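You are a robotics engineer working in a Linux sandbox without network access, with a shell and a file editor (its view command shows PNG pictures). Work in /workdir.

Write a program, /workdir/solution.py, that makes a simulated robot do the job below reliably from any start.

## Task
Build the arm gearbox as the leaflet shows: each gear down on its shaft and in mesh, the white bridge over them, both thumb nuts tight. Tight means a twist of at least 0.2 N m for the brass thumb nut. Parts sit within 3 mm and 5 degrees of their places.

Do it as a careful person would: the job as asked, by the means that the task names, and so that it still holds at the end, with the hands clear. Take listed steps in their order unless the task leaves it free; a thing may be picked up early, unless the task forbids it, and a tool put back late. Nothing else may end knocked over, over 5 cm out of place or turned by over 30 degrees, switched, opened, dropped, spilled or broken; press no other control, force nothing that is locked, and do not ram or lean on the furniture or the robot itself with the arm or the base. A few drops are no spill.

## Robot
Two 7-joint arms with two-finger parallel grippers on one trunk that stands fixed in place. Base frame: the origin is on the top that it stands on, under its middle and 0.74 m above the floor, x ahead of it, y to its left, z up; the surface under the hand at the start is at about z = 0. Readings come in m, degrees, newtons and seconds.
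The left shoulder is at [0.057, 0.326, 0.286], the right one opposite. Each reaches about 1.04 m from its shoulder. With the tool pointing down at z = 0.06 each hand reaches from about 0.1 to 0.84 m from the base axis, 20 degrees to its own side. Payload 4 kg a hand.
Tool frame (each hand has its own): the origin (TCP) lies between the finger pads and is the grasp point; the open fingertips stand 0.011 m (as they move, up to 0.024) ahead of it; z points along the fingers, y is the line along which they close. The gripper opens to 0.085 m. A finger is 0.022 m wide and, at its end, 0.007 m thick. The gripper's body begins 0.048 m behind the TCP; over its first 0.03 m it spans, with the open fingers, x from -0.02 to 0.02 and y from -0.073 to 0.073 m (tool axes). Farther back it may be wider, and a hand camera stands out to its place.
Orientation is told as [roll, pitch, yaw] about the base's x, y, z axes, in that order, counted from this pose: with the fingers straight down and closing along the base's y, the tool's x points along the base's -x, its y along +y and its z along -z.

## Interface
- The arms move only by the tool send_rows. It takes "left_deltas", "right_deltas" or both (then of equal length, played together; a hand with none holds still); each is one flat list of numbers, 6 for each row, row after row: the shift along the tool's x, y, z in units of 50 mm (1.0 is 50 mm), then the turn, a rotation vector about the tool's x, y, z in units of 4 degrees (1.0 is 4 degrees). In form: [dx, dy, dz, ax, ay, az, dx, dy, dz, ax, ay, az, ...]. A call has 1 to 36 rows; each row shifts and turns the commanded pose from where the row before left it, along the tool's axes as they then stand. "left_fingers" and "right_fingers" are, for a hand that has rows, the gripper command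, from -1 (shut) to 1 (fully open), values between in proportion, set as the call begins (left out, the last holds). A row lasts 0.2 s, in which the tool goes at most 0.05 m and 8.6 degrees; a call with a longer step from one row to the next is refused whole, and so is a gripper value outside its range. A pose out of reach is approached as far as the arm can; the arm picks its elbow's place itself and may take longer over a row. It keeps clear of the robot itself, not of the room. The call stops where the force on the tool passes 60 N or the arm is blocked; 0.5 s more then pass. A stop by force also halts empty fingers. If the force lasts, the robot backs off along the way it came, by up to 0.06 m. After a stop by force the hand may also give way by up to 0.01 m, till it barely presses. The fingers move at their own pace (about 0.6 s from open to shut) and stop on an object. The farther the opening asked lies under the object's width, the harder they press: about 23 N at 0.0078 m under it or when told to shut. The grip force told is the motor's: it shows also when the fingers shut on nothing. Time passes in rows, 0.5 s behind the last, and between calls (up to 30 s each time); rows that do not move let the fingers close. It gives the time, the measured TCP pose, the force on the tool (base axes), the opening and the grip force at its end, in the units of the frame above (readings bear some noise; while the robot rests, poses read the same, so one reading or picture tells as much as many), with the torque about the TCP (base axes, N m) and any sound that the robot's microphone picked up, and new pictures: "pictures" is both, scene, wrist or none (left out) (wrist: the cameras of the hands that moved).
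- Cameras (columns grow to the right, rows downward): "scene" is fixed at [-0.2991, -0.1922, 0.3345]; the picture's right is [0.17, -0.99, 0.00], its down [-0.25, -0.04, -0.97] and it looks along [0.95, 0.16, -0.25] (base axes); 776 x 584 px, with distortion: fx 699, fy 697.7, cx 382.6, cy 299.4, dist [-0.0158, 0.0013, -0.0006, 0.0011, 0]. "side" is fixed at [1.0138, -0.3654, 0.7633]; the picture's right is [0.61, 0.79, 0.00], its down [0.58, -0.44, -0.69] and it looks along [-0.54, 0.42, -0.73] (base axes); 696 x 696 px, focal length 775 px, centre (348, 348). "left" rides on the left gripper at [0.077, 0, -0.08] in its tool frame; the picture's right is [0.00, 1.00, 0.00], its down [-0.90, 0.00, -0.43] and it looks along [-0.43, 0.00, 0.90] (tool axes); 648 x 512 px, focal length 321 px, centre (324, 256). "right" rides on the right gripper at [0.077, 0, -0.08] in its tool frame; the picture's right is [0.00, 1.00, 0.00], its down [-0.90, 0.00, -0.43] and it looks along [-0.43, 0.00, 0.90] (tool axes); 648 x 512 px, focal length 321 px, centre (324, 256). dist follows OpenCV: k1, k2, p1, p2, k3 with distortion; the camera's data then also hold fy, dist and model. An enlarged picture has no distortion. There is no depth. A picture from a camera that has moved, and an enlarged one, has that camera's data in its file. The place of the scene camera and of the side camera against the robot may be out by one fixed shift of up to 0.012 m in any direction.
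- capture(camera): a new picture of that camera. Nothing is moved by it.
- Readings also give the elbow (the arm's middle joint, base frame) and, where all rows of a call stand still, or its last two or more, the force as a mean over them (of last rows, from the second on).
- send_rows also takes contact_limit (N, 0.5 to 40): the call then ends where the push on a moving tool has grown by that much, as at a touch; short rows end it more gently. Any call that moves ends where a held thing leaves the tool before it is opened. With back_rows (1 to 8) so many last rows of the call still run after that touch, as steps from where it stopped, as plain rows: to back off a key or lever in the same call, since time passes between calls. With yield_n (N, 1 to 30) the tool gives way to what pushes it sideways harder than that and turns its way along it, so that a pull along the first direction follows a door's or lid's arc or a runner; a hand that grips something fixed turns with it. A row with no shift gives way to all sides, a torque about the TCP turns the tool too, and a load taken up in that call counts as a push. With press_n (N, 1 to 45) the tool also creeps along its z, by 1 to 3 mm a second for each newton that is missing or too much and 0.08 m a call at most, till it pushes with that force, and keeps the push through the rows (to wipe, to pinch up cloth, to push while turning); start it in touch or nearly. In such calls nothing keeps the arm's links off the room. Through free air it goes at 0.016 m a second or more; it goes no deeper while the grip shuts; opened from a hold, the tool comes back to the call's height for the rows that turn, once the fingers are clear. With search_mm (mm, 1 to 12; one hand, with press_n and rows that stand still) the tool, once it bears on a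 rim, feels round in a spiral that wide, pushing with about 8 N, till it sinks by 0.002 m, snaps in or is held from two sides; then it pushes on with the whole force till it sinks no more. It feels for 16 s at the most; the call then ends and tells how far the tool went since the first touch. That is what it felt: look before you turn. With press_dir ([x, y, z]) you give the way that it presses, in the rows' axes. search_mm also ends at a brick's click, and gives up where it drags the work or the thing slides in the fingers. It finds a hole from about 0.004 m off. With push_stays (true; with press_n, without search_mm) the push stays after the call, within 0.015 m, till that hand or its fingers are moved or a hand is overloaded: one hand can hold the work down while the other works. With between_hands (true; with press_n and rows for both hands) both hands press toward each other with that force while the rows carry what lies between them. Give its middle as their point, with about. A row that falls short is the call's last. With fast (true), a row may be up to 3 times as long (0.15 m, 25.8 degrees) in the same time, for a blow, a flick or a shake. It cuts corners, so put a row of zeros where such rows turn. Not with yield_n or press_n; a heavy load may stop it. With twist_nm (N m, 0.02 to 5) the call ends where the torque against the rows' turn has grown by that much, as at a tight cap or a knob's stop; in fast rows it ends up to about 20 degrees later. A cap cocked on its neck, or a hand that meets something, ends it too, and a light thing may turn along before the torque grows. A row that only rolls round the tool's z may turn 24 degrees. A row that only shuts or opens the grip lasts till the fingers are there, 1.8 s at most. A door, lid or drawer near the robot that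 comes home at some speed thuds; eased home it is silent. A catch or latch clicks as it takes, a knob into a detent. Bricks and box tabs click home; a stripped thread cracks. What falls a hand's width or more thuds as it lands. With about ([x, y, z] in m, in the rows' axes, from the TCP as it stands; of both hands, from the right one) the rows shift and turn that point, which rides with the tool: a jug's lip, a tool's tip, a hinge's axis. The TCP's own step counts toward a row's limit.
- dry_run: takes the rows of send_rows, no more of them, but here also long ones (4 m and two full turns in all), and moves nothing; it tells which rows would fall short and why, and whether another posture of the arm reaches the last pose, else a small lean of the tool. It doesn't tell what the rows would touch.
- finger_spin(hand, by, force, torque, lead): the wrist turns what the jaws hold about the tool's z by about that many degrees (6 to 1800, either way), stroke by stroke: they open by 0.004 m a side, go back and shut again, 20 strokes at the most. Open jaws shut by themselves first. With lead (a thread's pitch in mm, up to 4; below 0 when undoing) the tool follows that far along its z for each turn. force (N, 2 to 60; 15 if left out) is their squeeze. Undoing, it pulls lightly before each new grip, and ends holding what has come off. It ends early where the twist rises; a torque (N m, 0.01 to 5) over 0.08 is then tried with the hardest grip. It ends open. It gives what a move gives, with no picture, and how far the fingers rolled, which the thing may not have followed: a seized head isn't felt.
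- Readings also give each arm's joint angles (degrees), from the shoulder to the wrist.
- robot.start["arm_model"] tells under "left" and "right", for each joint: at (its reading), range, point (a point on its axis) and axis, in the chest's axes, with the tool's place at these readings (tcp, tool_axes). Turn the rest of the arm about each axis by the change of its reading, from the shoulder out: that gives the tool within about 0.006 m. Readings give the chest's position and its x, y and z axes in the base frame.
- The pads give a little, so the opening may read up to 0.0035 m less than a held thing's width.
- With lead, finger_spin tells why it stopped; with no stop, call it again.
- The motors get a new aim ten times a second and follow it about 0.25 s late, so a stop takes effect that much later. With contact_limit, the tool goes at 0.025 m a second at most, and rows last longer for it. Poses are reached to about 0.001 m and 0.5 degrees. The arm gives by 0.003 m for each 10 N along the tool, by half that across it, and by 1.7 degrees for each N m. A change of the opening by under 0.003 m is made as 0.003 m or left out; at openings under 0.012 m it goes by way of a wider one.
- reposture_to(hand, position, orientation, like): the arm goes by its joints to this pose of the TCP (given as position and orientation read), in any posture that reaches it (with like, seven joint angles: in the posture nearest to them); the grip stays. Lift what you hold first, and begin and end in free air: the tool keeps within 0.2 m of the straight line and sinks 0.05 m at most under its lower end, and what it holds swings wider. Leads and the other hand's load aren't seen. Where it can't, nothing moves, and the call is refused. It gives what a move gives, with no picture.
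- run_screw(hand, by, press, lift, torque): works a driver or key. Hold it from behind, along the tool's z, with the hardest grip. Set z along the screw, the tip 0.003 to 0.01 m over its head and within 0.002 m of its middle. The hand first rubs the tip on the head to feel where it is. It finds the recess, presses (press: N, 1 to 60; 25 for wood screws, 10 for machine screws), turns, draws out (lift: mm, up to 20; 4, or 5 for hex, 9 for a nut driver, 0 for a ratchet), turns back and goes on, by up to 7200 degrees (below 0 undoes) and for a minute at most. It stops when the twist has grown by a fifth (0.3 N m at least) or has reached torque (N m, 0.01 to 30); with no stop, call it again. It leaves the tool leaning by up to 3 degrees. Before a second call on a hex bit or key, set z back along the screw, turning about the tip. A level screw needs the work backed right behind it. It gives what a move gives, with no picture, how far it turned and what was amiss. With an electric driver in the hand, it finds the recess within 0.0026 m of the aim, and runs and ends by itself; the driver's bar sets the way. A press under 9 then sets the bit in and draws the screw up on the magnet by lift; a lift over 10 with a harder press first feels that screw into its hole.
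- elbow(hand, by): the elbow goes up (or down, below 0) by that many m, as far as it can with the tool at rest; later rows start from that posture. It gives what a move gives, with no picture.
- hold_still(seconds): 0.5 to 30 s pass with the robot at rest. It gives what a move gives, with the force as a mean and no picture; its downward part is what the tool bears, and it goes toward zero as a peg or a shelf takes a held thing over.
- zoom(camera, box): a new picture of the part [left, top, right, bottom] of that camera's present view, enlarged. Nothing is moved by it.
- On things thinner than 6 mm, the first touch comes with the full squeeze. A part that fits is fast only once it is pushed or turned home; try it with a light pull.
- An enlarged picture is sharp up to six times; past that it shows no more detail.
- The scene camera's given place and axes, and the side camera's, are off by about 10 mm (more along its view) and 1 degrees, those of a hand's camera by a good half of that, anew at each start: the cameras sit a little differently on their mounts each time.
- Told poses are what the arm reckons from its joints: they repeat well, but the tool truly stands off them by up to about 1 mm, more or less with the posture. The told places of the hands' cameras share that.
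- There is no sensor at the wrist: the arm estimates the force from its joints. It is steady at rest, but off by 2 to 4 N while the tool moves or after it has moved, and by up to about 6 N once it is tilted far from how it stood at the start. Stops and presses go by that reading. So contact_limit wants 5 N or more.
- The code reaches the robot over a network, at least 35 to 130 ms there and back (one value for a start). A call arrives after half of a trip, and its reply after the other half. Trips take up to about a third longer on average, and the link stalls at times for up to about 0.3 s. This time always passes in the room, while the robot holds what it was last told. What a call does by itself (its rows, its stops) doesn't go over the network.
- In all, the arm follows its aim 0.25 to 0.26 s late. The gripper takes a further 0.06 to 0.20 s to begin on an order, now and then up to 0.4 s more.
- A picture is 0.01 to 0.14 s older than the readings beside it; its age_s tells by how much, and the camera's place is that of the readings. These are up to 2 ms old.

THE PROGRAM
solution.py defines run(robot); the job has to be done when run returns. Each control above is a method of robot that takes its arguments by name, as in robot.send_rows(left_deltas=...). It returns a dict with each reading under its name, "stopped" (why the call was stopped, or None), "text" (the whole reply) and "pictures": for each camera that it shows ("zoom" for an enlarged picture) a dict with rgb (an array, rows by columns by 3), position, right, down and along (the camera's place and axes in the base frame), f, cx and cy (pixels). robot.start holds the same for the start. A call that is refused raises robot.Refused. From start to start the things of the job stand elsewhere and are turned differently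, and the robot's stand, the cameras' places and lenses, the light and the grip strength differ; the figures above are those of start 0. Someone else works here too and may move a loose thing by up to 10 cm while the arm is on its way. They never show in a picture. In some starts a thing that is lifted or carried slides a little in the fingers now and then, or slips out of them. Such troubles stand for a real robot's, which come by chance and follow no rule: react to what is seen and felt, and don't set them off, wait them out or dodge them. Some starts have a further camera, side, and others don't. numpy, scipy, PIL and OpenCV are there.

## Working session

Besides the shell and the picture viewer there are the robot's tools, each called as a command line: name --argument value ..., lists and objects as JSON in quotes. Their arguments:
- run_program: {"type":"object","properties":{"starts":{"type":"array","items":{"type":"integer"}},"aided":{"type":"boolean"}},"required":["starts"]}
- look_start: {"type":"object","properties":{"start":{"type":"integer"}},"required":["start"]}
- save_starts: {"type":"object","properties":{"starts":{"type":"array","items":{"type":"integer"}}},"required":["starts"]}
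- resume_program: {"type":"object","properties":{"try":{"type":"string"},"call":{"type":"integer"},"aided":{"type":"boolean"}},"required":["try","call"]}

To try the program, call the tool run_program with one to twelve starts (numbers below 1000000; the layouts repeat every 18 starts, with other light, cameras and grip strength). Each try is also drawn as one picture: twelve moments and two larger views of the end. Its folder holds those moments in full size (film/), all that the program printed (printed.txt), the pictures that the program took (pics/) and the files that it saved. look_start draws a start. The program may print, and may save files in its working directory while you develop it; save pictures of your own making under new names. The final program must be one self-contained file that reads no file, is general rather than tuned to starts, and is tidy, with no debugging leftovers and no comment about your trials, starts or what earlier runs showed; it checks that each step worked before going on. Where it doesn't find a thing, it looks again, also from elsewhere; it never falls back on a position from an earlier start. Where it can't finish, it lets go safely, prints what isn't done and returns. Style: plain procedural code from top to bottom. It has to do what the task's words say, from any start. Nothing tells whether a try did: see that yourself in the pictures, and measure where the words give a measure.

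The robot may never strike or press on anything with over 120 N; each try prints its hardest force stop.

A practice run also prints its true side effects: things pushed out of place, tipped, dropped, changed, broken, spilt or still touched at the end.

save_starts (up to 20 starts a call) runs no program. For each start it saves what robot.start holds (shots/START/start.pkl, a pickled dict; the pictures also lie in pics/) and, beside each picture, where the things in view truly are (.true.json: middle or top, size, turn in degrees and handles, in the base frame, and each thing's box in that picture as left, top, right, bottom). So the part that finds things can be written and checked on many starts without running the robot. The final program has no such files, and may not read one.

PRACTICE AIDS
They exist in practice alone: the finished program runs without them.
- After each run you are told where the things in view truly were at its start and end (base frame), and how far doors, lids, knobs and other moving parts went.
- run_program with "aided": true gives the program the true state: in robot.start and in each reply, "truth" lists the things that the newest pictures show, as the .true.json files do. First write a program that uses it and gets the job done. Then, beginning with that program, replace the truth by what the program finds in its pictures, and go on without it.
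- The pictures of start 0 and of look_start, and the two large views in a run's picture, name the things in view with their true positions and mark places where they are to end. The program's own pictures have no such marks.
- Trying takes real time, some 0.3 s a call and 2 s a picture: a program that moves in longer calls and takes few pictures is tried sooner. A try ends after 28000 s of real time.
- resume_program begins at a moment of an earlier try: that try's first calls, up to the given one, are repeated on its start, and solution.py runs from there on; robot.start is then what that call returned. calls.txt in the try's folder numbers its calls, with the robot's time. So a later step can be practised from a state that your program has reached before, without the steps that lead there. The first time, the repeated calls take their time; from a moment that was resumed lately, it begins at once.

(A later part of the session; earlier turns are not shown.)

```bash
cd /workdir && ls -la . src dev runs
```

```text
.:
total 44
drwxr-xr-x  8 agent agent 4096 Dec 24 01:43 .
drwxr-xr-x 22 root  root  4096 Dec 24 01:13 ..
drwxr-xr-x  2 agent agent 4096 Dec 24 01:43 dev
drwxr-xr-x  2 agent agent 4096 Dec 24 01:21 pics
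drwxr-xr-x  9 agent agent 4096 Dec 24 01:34 runs
drwxr-xr-x 52 agent agent 4096 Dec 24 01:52 shots
-rw-r--r--  1 agent agent 9035 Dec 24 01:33 solution.py
drwxr-xr-x  2 agent agent 4096 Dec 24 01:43 src
drwxr-xr-x  3 agent agent 4096 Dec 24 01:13 start0

dev:
total 64
drwxr-xr-x 2 agent agent  4096 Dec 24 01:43 .
drwxr-xr-x 8 agent agent  4096 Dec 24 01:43 ..
-rw-r--r-- 1 agent agent  2987 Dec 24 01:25 cal0.py
-rw-r--r-- 1 agent agent  3178 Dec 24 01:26 geo0.py
-rw-r--r-- 1 agent agent  3322 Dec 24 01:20 lib0.py
-rw-r--r-- 1 agent agent  2257 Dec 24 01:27 lib1.py
-rw-r--r-- 1 agent agent  1234 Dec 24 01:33 lib2.py
-rw-r--r-- 1 agent agent   584 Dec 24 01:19 mont.py
-rw-r--r-- 1 agent agent 24282 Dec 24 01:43 sol.py
-rw-r--r-- 1 agent agent   643 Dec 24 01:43 t_board.py

runs:
total 36
drwxr-xr-x 9 agent agent 4096 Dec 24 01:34 .
drwxr-xr-x 8 agent agent 4096 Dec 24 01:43 ..
drwxr-xr-x 4 agent agent 4096 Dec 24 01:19 002_start11
drwxr-xr-x 4 agent agent 4096 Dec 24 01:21 003_start12
drwxr-xr-x 4 agent agent 4096 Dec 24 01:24 004_start12
drwxr-xr-x 4 agent agent 4096 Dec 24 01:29 005_start0
drwxr-xr-x 4 agent agent 4096 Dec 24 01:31 005_start2
drwxr-xr-x 4 agent agent 4096 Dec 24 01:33 006_start10
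drwxr-xr-x 4 agent agent 4096 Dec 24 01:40 007_start2

src:
total 36
drwxr-xr-x 2 agent agent  4096 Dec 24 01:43 .
drwxr-xr-x 8 agent agent  4096 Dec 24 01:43 ..
-rw-r--r-- 1 agent agent 11351 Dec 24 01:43 a_base.py
-rw-r--r-- 1 agent agent 12931 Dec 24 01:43 b_see.py
```

```bash
cd /workdir && cat src/a_base.py
```

```text
"""Builds the arm gearbox: four gears, the bridge and two thumb nuts, in the leaflet's order.

Lengths are in m and angles in degrees. A pose is a pair (position, 3 x 3 axes) in the base frame.
The board's and the frame's axes: x along the shafts from the motor end, y toward the leaflet, z up.
"""
from types import SimpleNamespace

import cv2
import numpy as np
from scipy import ndimage
from scipy.optimize import least_squares
from scipy.spatial.transform import Rotation

X, Y, Z = np.eye(3)
DOWN = np.diag([-1.0, 1.0, -1.0])
SIDE = {"left": 1, "right": -1}
CAMERA_MOUNT = (np.array([0.077, 0.0, -0.08]),
                Rotation.from_matrix(np.c_[[0, 1, 0], [-0.9032, 0, -0.4292], [-0.4292, 0, 0.9032]]).as_matrix())
OPEN = 0.085
TRAVEL_Z = 0.18

BOARD_HALF, BOARD_TOP = np.array([0.36, 0.15]), 0.01
FRAME_ON_BOARD = np.array([0.0, -0.03, 0.0])
LEAFLET_FOOT, LEAFLET_LEAN = 0.195, 28.0
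PLATE_HALF, PLATE_TOP, PLATE_UNDER = (0.104, 0.03), 0.064, 0.058
POSTS, POST_TOP, STUD_TOP = (-0.0918, 0.0918), 0.103, 0.12
# For each gear: its shaft's place along the frame, and the heights of the shaft's collar and tip.
SHAFTS = {"pinion": (-0.0516, 0.065, 0.086), "blue gear": (-0.0172, 0.065, 0.11),
          "yellow gear": (0.0172, 0.0745, 0.11), "green gear": (0.0516, 0.084, 0.11)}


class Trouble(Exception):
    """A step did not work out."""


# ---------------------------------------------------------------- geometry

def unit(v):
    return np.asarray(v, float) / (np.linalg.norm(v, axis=-1, keepdims=True) + 1e-12)


def turn(axis, degrees):
    return Rotation.from_rotvec(unit(axis) * np.radians(degrees)).as_matrix()


def turn_by(vector):
    return Rotation.from_rotvec(vector).as_matrix()


def wrap(degrees):
    return (degrees + 180) % 360 - 180


def angle_between(a, b):
    return np.degrees(np.arccos(np.clip(unit(a) @ unit(b), -1, 1)))


def angle_about(a, b, axis):
    return np.degrees(np.arctan2(np.cross(a, b) @ axis, a @ b - (a @ axis) * (b @ axis)))


def swing(a, b):
    """The rotation vector that takes direction a to direction b by the shortest way."""
    return unit(np.cross(a, b) + 1e-9 * X) * np.radians(angle_between(a, b))


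def out_of(pose, points):
    return np.asarray(points) @ pose[1].T + pose[0]


def into(pose, points):
    return (np.asarray(points) - pose[0]) @ pose[1]


def chain(outer, inner):
    return out_of(outer, inner[0]), outer[1] @ inner[1]


def inverse(pose):
    return -pose[0] @ pose[1], pose[1].T


def shifted(pose, shift):
    return pose[0] + shift, pose[1]


def at_height(pose, z):
    return np.array([pose[0][0], pose[0][1], z]), pose[1]


def nudged(pose, change):
    """The pose shifted along and turned about its own axes by the six numbers of change."""
    return chain(pose, (change[:3], turn_by(change[3:6])))


def box(pose, low, high):
    low, high = np.minimum(low, high), np.maximum(low, high)
    return (out_of(pose, (low + high) / 2), pose[1]), (high - low) / 2


def distance_to(solid, points):
    """How far the points are outside a box (three half sizes) or a cylinder (radius, half height)."""
    pose, half = solid
    local = np.abs(into(pose, points))
    if len(half) == 2:
        local = np.stack([np.hypot(local[..., 0], local[..., 1]), local[..., 2]], -1)
    beyond = local - half
    return np.linalg.norm(np.maximum(beyond, 0), axis=-1) + np.minimum(beyond.max(-1), 0)


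def hidden(eye, points, boxes, margin=0.0):
    """Which of the points one of the boxes hides from the eye."""
    result = np.zeros(len(points), bool)
    for pose, half in boxes:
        start = into(pose, eye)
        way = into(pose, points) - start + 1e-12
        a, b = (-half - margin - start) / way, (half + margin - start) / way
        enter, leave = np.minimum(a, b).max(1), np.maximum(a, b).min(1)
        result |= (enter < leave) & (enter < 0.995) & (leave > 0)
    return result


# ---------------------------------------------------------------- the arms

def fingertip(gap):
    """How far the fingertips stand ahead of the TCP at this opening."""
    return np.interp(gap, [0, 0.025, 0.04, 0.05, 0.06, 0.073, 0.085],
                     [0.0244, 0.024, 0.0227, 0.0212, 0.0187, 0.0152, 0.011])


def finger_boxes(tool, gap):
    tip, half = fingertip(gap), gap / 2
    return [box(tool, [-x, s * inner, back], [x, s * outer, front]) for s in (-1, 1)
            for x, inner, outer, back, front in ((0.011, half, half + 0.0075, tip - 0.038, tip),
                                                 (0.009, half, half + 0.015, tip - 0.038, tip - 0.006),
                                                 (0.019, half, half + 0.032, -0.06, tip - 0.037))]


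def camera_toward(heading, pitch=0.0):
    """Tool axes with the fingers down and the camera on the side of this heading."""
    return turn(Z, heading - 180) @ DOWN @ turn(Y, pitch)


def heading_of(v):
    return np.degrees(np.arctan2(v[1], v[0]))


def arm_lengths(start, hand):
    model = start["arm_model"][hand]
    joints = np.array(model["point"])
    return SimpleNamespace(shoulder=np.r_[joints[0, :2], joints[1, 2]] + start["chest position"],
                           upper=np.linalg.norm(joints[3] - joints[1]), fore=np.linalg.norm(joints[5] - joints[3]),
                           hand=np.linalg.norm(model["tcp"] - joints[5]))


def posture(job, hand, tool):
    """The joint angles that reach this pose with the elbow straight up."""
    arm, along = job.arms[hand], tool[1][:, 2]
    wrist = tool[0] - arm.hand * along - arm.shoulder
    span, outward = np.linalg.norm(wrist), unit(wrist * [1, 1, 0])
    bend = np.arccos(np.clip((span ** 2 - arm.upper ** 2 - arm.fore ** 2) / (2 * arm.upper * arm.fore), -1, 1))
    lean = np.arccos(wrist[2] / span) - np.arctan2(arm.fore * np.sin(bend), arm.upper + arm.fore * np.cos(bend))
    fore = np.sin(lean + bend) * outward + np.cos(lean + bend) * Z
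    hinge = unit(np.cross(fore, along))
    s = SIDE[hand]
    return np.array([-s * heading_of(wrist), np.degrees(lean), 0.0, np.degrees(bend),
                     s * angle_about(np.cross(Z, outward), hinge, fore), angle_between(fore, along),
                     s * angle_about(-hinge, tool[1][:, 1], along)])


def strain(job, hand, tool):
    """About 0 for a pose that the arm takes with ease, more near its limits, infinite beyond them."""
    heading, _, _, bend, roll, flex, twist = np.abs(posture(job, hand, tool))
    wrist = tool[0] - job.arms[hand].hand * tool[1][:, 2]
    across = -min(SIDE[hand] * tool[0][1], SIDE[hand] * wrist[1])
    if not (22 < bend < 141 and 16 < flex < 110 and roll < 80 and twist < 155 and heading < 100 and across < 0.21):
        return np.inf
    return ((twist / 130) ** 4 + (roll / 70) ** 4 + max(0, 28 - flex) / 12 + max(0, 40 - bend) / 20
            + max(0, bend - 135) / 12 + max(0, across - 0.12) / 0.05)


def measured(job, hand):
    axes = Rotation.from_euler("xyz", job.now[hand + "_orientation"], degrees=True).as_matrix() @ DOWN
    return np.array(job.now[hand + "_position"], float), axes


def gap_of(job, hand):
    return job.now[hand + "_finger_gap"]


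def follow(job, hand, poses, gap=None, **options):
    """Takes the tool through the poses, one a row, and tells why it was stopped, if it was.

    Rows count from the commanded pose, which no reading gives: job.aim keeps track of it.
    """
    if gap is not None:
        options[hand + "_fingers"] = float(np.clip(2 * gap / OPEN - 1, -1, 1))
    for first in range(0, len(poses), 36):
        begin, rows = job.aim[hand], []
        last = begin
        for pose in poses[first:first + 36]:
            shift, axes = chain(inverse(last), pose)
            rows += [*(shift / 0.05), *(Rotation.from_matrix(axes).as_rotvec(degrees=True) / 4)]
            last = pose
        job.now = job.robot.send_rows(**{hand + "_deltas": [float(v) for v in rows]}, **options)
        here = measured(job, hand)
        miss = np.r_[into(last, here[0]), Rotation.from_matrix(last[1].T @ here[1]).as_rotvec()]
        way = unit(last[0] - begin[0])
        if "row's line" in (job.now["stopped"] or "") and np.allclose(begin[1], last[1], atol=0.02):
            job.aim[hand] = (begin[0] + way * (way @ (here[0] - begin[0])), last[1])
        elif job.now["stopped"] or "press_n" in options or np.linalg.norm(miss * [1, 1, 1, 0.1, 0.1, 0.1]) > 0.004:
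            job.aim[hand] = here
        else:
            job.aim[hand] = nudged(last, 0.25 * miss)
            continue
        return job.now["stopped"] or (None if "press_n" in options else "the hand fell short")
    return None


def way_to(job, hand, goal, step):
    """Poses on a straight way to the goal; the wrist turns the way round that its joint allows."""
    begin, shoulder = job.aim[hand], job.arms[hand].shoulder
    tip_over = swing(begin[1][:, 2], goal[1][:, 2])
    twist = angle_about(turn_by(tip_over) @ begin[1][:, 0], goal[1][:, 0], goal[1][:, 2])
    nearest = min(0.25, *(np.linalg.norm((p - shoulder)[:2]) for p in (begin[0], goal[0])))

    def between(t):
        place = begin[0] + t * (goal[0] - begin[0])
        outward = (place - shoulder) * [1, 1, 0]
        place = place + unit(outward) * max(0, nearest - np.linalg.norm(outward))
        return place, turn_by(t * tip_over) @ begin[1] @ turn(Z, t * twist)

    wound = np.unwrap([posture(job, hand, between(t))[6] for t in np.linspace(0, 1, 12)], period=360)[-1]
    twist += SIDE[hand] * (wrap(wound) - wound)
    count = int(max(np.linalg.norm(goal[0] - begin[0]) / step,
                    np.hypot(twist, np.degrees(np.linalg.norm(tip_over))) / 8.4)) + 1
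    return [between(i / count) for i in range(1, count + 1)]


def move(job, hand, goal, gap=None, step=0.035, **options):
    """A move through free air."""
    stopped = follow(job, hand, way_to(job, hand, goal, step), gap, **options)
    if stopped:
        raise Trouble(f"the {hand} hand did not get there ({stopped})")


def feel(job, hand, goal, force=6.0, step=0.004):
    """A slow move that ends at a touch; tells whether it touched."""
    return bool(follow(job, hand, way_to(job, hand, goal, step), contact_limit=force))


def set_fingers(job, hand, gap):
    follow(job, hand, [job.aim[hand]] * 2, gap)


def settle(job):
    job.now = job.robot.hold_still(seconds=0.5)


def travel(job, hand, goal, gap=None):
    """Up, across above everything on the board, and down to the goal."""
    if job.working != hand:
        if job.working:
            park(job, job.working)
        job.working = hand
    if job.aim[hand][0][2] < TRAVEL_Z - 0.01:
        move(job, hand, at_height(job.aim[hand], TRAVEL_Z))
    move(job, hand, at_height(goal, max(TRAVEL_Z, goal[0][2])), gap)
    if goal[0][2] < TRAVEL_Z:
        move(job, hand, goal)


def parking(hand):
    return np.array([0.31, 0.39 * SIDE[hand], 0.31]), camera_toward(40 * SIDE[hand])


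def park(job, hand):
    travel(job, hand, parking(hand))
    job.working = None


def straighten(job, hand):
    """Brings the elbow up over the arm, with the tool where it is."""
    place, axes = job.aim[hand]
    angles = Rotation.from_matrix(axes @ DOWN).as_euler("xyz", degrees=True)
    job.now = job.robot.reposture_to(hand=hand, position=place.tolist(), orientation=angles.tolist(),
                                     like=posture(job, hand, (place, axes)).tolist())
    job.aim[hand] = measured(job, hand)
```

```bash
cd /workdir && cat src/b_see.py
```

```text
# ---------------------------------------------------------------- pictures

def view_of(picture, eye=None):
    """A picture with its camera; the eye's axes are the picture's right, its down and the way it looks."""
    told = (np.array(picture["position"]), np.c_[picture["right"], picture["down"], picture["along"]])
    return SimpleNamespace(rgb=cv2.GaussianBlur(picture["rgb"].astype(np.float32), (0, 0), 0.9), eye=eye or told,
                           f=picture["f"], centre=np.array([picture["cx"], picture["cy"]]) - 0.5,
                           size=np.array(picture["rgb"].shape[1::-1]), fingers=[])


def pixels_of(view, points, eye=None):
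    local = into(eye or view.eye, points)
    return view.centre + view.f * local[..., :2] / np.maximum(local[..., 2:], 1e-3)


def rays_of(view, pixels):
    flat = (np.asarray(pixels) - view.centre) / view.f
    return unit(np.concatenate([flat, np.ones_like(flat[..., :1])], -1) @ view.eye[1].T)


def in_picture(view, pixels, border=2):
    return ((pixels >= border) & (pixels <= view.size - 1 - border)).all(-1)


def sample(image, pixels):
    """The image's values at a two-dimensional array of pixels."""
    pixels = pixels.astype(np.float32)
    return cv2.remap(image, pixels[..., 0], pixels[..., 1], cv2.INTER_CUBIC, borderMode=cv2.BORDER_REPLICATE)


def ball(centre, radius):
    return centre + radius * np.r_[np.eye(3), -np.eye(3)]


def look(job, hand, points=None):
    """A picture by the hand's camera, enlarged to the points if there are any."""
    settle(job)
    tool = measured(job, hand)
    eye = chain(tool, job.mount.get(hand, CAMERA_MOUNT))
    if points is None:
        picture = job.robot.capture(camera=hand)["pictures"][hand]
    else:
        lens = job.lens[hand]
        pixels = np.clip(pixels_of(lens, points, eye), 0, lens.size)
        half = lens.size * np.clip((np.ptp(pixels, axis=0) / lens.size).max(), 1 / 6, 1) / 2
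        middle = np.clip((pixels.min(0) + pixels.max(0)) / 2, half, lens.size - half)
        corners = [int(round(v)) for v in (*(middle - half), *(middle + half))]
        picture = job.robot.zoom(camera=hand, box=corners)["pictures"]["zoom"]
    view = view_of(picture, eye)
    view.tool, view.fingers = tool, finger_boxes(tool, gap_of(job, hand))
    return view


def colour_mask(view, colour):
    r, g, b = np.moveaxis(view.rgb + 3, 2, 0)
    if colour == "board":
        return (b > 1.3 * r) & (b > 1.07 * g) & (b < 1.45 * g) & (g > 1.17 * r)
    if colour == "table":
        return (g > 1.13 * r) & (g > 0.99 * b) & (g < 1.7 * r)
    if colour == "blue":
        return (b > 1.55 * g) & (b > 2.2 * r) & (b > 25)
    if colour == "green":
        return (g > 1.65 * r) & (g > 1.38 * b) & (g > 25)
    if colour == "orange":
        return (r > 1.65 * g) & (r > 2.3 * b) & (r > 25)
    if colour == "yellow":
        return (g > 1.8 * b) & (r > 0.85 * g) & (r < 1.6 * g) & (g > 20)
    return (np.maximum(g, b) < 1.22 * r) & (r < 1.25 * b) & (g > 60)


def edge_normals(view, points, tangents):
    pixels = pixels_of(view, points)
    along = unit(pixels_of(view, points + 1e-4 * tangents) - pixels)
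    return pixels, along[:, ::-1] * [-1, 1]


def nearest_edges(view, points, tangents, reach):
    """For points on a model's edges: those near a true edge, that edge's pixels, and the normals."""
    pixels, normals = edge_normals(view, points, tangents)
    steps = np.arange(-reach - 1, reach + 1.01, 0.2)
    lines = sample(view.rgb, pixels[:, None] + normals[:, None] * steps[:, None])
    slope = np.linalg.norm(lines[:, 5:] - lines[:, :-5], axis=2)
    best = slope.argmax(1)
    good = in_picture(view, pixels, reach + 2) & (slope.max(1) > 4) & (best > 0) & (best < slope.shape[1] - 1)
    return points[good], (pixels + normals * (steps[best] + 0.5)[:, None])[good], normals[good]


def line_edge(a, b, count):
    a, b = np.array(a), np.array(b)
    return np.c_[a + np.linspace(0.06, 0.94, count)[:, None] * (b - a), np.tile(unit(b - a), (count, 1))]


def circle_edge(x, z, radius, count):
    t = np.linspace(0, 2 * np.pi, count, endpoint=False)
    return np.c_[x + radius * np.cos(t), radius * np.sin(t), z + 0 * t, -np.sin(t), np.cos(t), 0 * t]


def placed_edges(view, pose, edges, margin):
    """The points and tangents of a model's edges at this pose, without those behind the fingers."""
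    points = out_of(pose, edges[:, :3])
    shown = ~hidden(view.eye[0], points, view.fingers, margin)
    return points[shown], edges[shown, 3:] @ pose[1].T


# ---------------------------------------------------------------- the board and the frame

def find_board(views):
    """The board's pose, from a plan of where the pictures show board and where bare table; or None."""
    cell, middle = 0.005, np.array([0.45, 0.0, 0.0])
    steps = np.arange(-130, 131) * cell
    grid = np.stack([*np.meshgrid(steps, steps, indexing="ij"), np.full((261, 261), BOARD_TOP)], -1)
    board, table = np.zeros((2, 261, 261), np.float32)
    for view in views:
        pixels = pixels_of(view, middle + grid)
        for plan, colour in ((board, "board"), (table, "table")):
            plan += sample(colour_mask(view, colour).astype(np.float32), pixels) * in_picture(view, pixels)

    def total(plan, length, width, y):
        sums = cv2.boxFilter(plan, -1, (int(width / cell) | 1, int(length / cell) | 1), normalize=False)
        return np.roll(sums, -round(y / cell), 1) * cell ** 2

    best, found = 0.08, None
    for yaw in range(0, 360, 2):
        axes = turn(Z, yaw)
        where = (grid @ axes.T)[..., 1::-1] / cell + 130
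        blue, green = sample(board, where), sample(table, where)
        # Neither shows under the frame and under the leaflet, which tells the board's two sides apart.
        score = (total(blue - green, *(2 * BOARD_HALF), 0) - 2 * total(blue, 0.2, 0.07, FRAME_ON_BOARD[1])
                 - total(green, 0.2, 0.12, LEAFLET_FOOT + 0.1))
        i, j = np.unravel_index(score.argmax(), score.shape)
        if score[i, j] > best:
            best, found = score[i, j], (middle + axes @ [steps[i], steps[j], 0], axes)
    return found


def frame_edges(eye):
    """The edges of the bare frame that show well from this place, in the frame's axes."""
    length, width = PLATE_HALF
    edges, rods = [], []
    for s in (-1, 1):
        z = PLATE_UNDER if s * eye[1] > width else PLATE_TOP
        edges.append(line_edge([-length, s * width, z], [length, s * width, z], 40))
        if s * eye[0] < length - 0.01:
            edges.append(line_edge([s * length, -width, PLATE_TOP], [s * length, width, PLATE_TOP], 16))
    for x in POSTS:
        rods += [(x, 0.007, PLATE_TOP, POST_TOP), (x, 0.0029, POST_TOP, STUD_TOP)]
        edges += [circle_edge(x, POST_TOP, 0.007, 16), circle_edge(x, STUD_TOP, 0.002, 10)]
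    for x, collar, tip in SHAFTS.values():
        rods.append((x, 0.003, collar, tip))
        edges += [circle_edge(x, collar, 0.006, 12), circle_edge(x, tip, 0.002, 10)]
    for x, radius, low, high in rods:
        aside = radius * unit(np.cross(Z, eye - x * X))
        edges += [line_edge([x, 0, low] + s * aside, [x, 0, high] + s * aside, 10) for s in (-1, 1)]
    return np.concatenate(edges)


def spot_frame(view, guess):
    """Where near the guess the frame's edges lie best on those of this picture, and how well."""
    soft = cv2.GaussianBlur(view.rgb, (0, 0), 2.0)
    slopes = [cv2.Sobel(soft, cv2.CV_32F, *order, scale=1 / 8) for order in ((1, 0), (0, 1))]
    steps = np.arange(-0.036, 0.0361, 0.0015)
    shifts = np.array([[x, y, 0] for x in steps for y in steps])
    best = (-1.0, guess)
    for yaw in np.arange(-4.5, 4.6, 1.5):
        pose = (guess[0], turn(Z, yaw) @ guess[1])
        points, tangents = placed_edges(view, pose, frame_edges(into(pose, view.eye[0]))[::2], 0.006)
        normals = edge_normals(view, points, tangents)[1]
        pixels = pixels_of(view, points + shifts[:, None])
        across = sum(sample(slope, pixels) * normals[:, [k]] for k, slope in enumerate(slopes))
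        score = (np.tanh(np.linalg.norm(across, axis=2) / 5) * in_picture(view, pixels)).mean(1)
        if score.max() > best[0]:
            best = (score.max(), shifted(pose, shifts[score.argmax()]))
    return best


def fit_frame(views, guess):
    """The camera's place on the hand and the frame's pose that explain all views, and the share of edges met."""
    def poses(change):
        return nudged(CAMERA_MOUNT, change[:6]), nudged(guess, change[6:])

    def misses(change, matches):
        mount, frame = poses(change)
        errors = [((pixels_of(view, out_of(frame, points), chain(view.tool, mount)) - pixels) * normals).sum(1)
                  for view, (points, pixels, normals) in zip(views, matches)]
        return np.concatenate(errors + [change / [0.02, 0.02, 0.02, 0.03, 0.03, 0.03, 1, 1, 0.001, 0.003, 0.003, 1]])

    marks = np.repeat([[x, y, z] for x in POSTS for y, z in ((-0.03, 0.06), (0.03, 0.06), (0, 0.11))], 2, 0)
    matches = [(marks, pixels_of(view, out_of(spot_frame(view, guess)[1], marks)), np.tile(np.eye(2), (6, 1)) / 6)
               for view in views]
    change = least_squares(misses, np.zeros(12), args=(matches,), loss="soft_l1", x_scale=0.001).x
    for reach in (10, 7, 5, 3, 2, 2):
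        mount, frame = poses(change)
        matches, count = [], 0
        for view in views:
            view.eye = chain(view.tool, mount)
            points, tangents = placed_edges(view, frame, frame_edges(into(frame, view.eye[0])), 0.002)
            count += in_picture(view, pixels_of(view, points)).sum()
            points, pixels, normals = nearest_edges(view, points, tangents, reach)
            matches.append((into(frame, points), pixels, normals))
        fit = least_squares(misses, change, args=(matches,), loss="cauchy", f_scale=reach / 4, x_scale=0.001)
        change = fit.x
    return *poses(change), (np.abs(fit.fun) < 1).sum() / max(count, 1)


def calibrate(job, hand):
    """Looks at the bare frame from several sides, to learn where it stands and how the camera sits on the hand."""
    guess = shifted(job.board, job.board[1] @ FRAME_ON_BOARD)
    middle = guess[0] + 0.08 * Z
    outline = out_of(guess, [[x, y, 0.1] for x in (-0.125, 0.125) for y in (-0.055, 0.055)])
    outward = heading_of(middle - job.arms[hand].shoulder)
    for offset in (0, 20):
        views = []
        for heading, pitch, slant in ((-110, 0, 22), (-55, -15, 35), (0, 0, 12), (55, 15, 8), (110, 0, 28)):
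            heading = outward + SIDE[hand] * (offset - heading)
            axes = camera_toward(heading, pitch)
            eye = middle + turn(Z, heading) @ turn(Y, slant) @ (0.21 * Z)
            place = eye - axes @ CAMERA_MOUNT[0]
            travel(job, hand, at_height((place, axes), max(place[2], TRAVEL_Z)), OPEN)
            views.append(look(job, hand, outline))
        fits = []
        for yaw in (0, 180):
            for view in views:
                view.eye = chain(view.tool, CAMERA_MOUNT)
            fits.append(fit_frame(views, (guess[0], turn(Z, yaw) @ guess[1])))
        mount, frame, share = max(fits, key=lambda fit: fit[2])
        print(f"{hand} hand: frame at {frame[0].round(4)}, {share:.0%} of its edges met")
        if share > 0.45:
            job.mount[hand], job.frame[hand] = mount, frame
            return
    raise Trouble(f"the {hand} camera does not find the frame")


def get_ready(job):
    """Finds the board and brings the arms into working order. An arm on the leaflet's side stands under
    the wall shelf, where its elbow has no room: it only keeps out of the way."""
    views = [view_of(picture) for picture in job.robot.start["pictures"].values()]
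    job.board = find_board(views)
    for hand in SIDE:
        if job.board is None:
            move(job, hand, (np.array([0.38, 0.14 * SIDE[hand], 0.32]), job.aim[hand][1]))
            views += [look(job, hand), view_of(job.robot.capture(camera="scene")["pictures"]["scene"])]
            job.board = find_board(views)
    if job.board is None:
        raise Trouble("the board is not to be seen")
    for hand in SIDE:
        place, axes = job.aim[hand]
        if into(job.board, job.arms[hand].shoulder)[1] < LEAFLET_FOOT:
            job.hands.append(hand)
            move(job, hand, (np.array([0.36, 0.25 * SIDE[hand], 0.31]), axes))
        elif abs(place[1]) < 0.32:
            move(job, hand, (np.array([place[0], 0.33 * SIDE[hand], 0.315]), axes))
    for hand in job.hands:
        job.aim[hand] = parking(hand)
        straighten(job, hand)
    for hand in job.hands:
        calibrate(job, hand)


def new_job(robot):
    job = SimpleNamespace(robot=robot, now=robot.start, hands=[], working=None, mount={}, frame={}, board=None)
    job.arms = {hand: arm_lengths(robot.start, hand) for hand in SIDE}
    job.aim = {hand: measured(job, hand) for hand in SIDE}
    job.lens = {hand: view_of(robot.start["pictures"][hand]) for hand in SIDE}
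    return job
```

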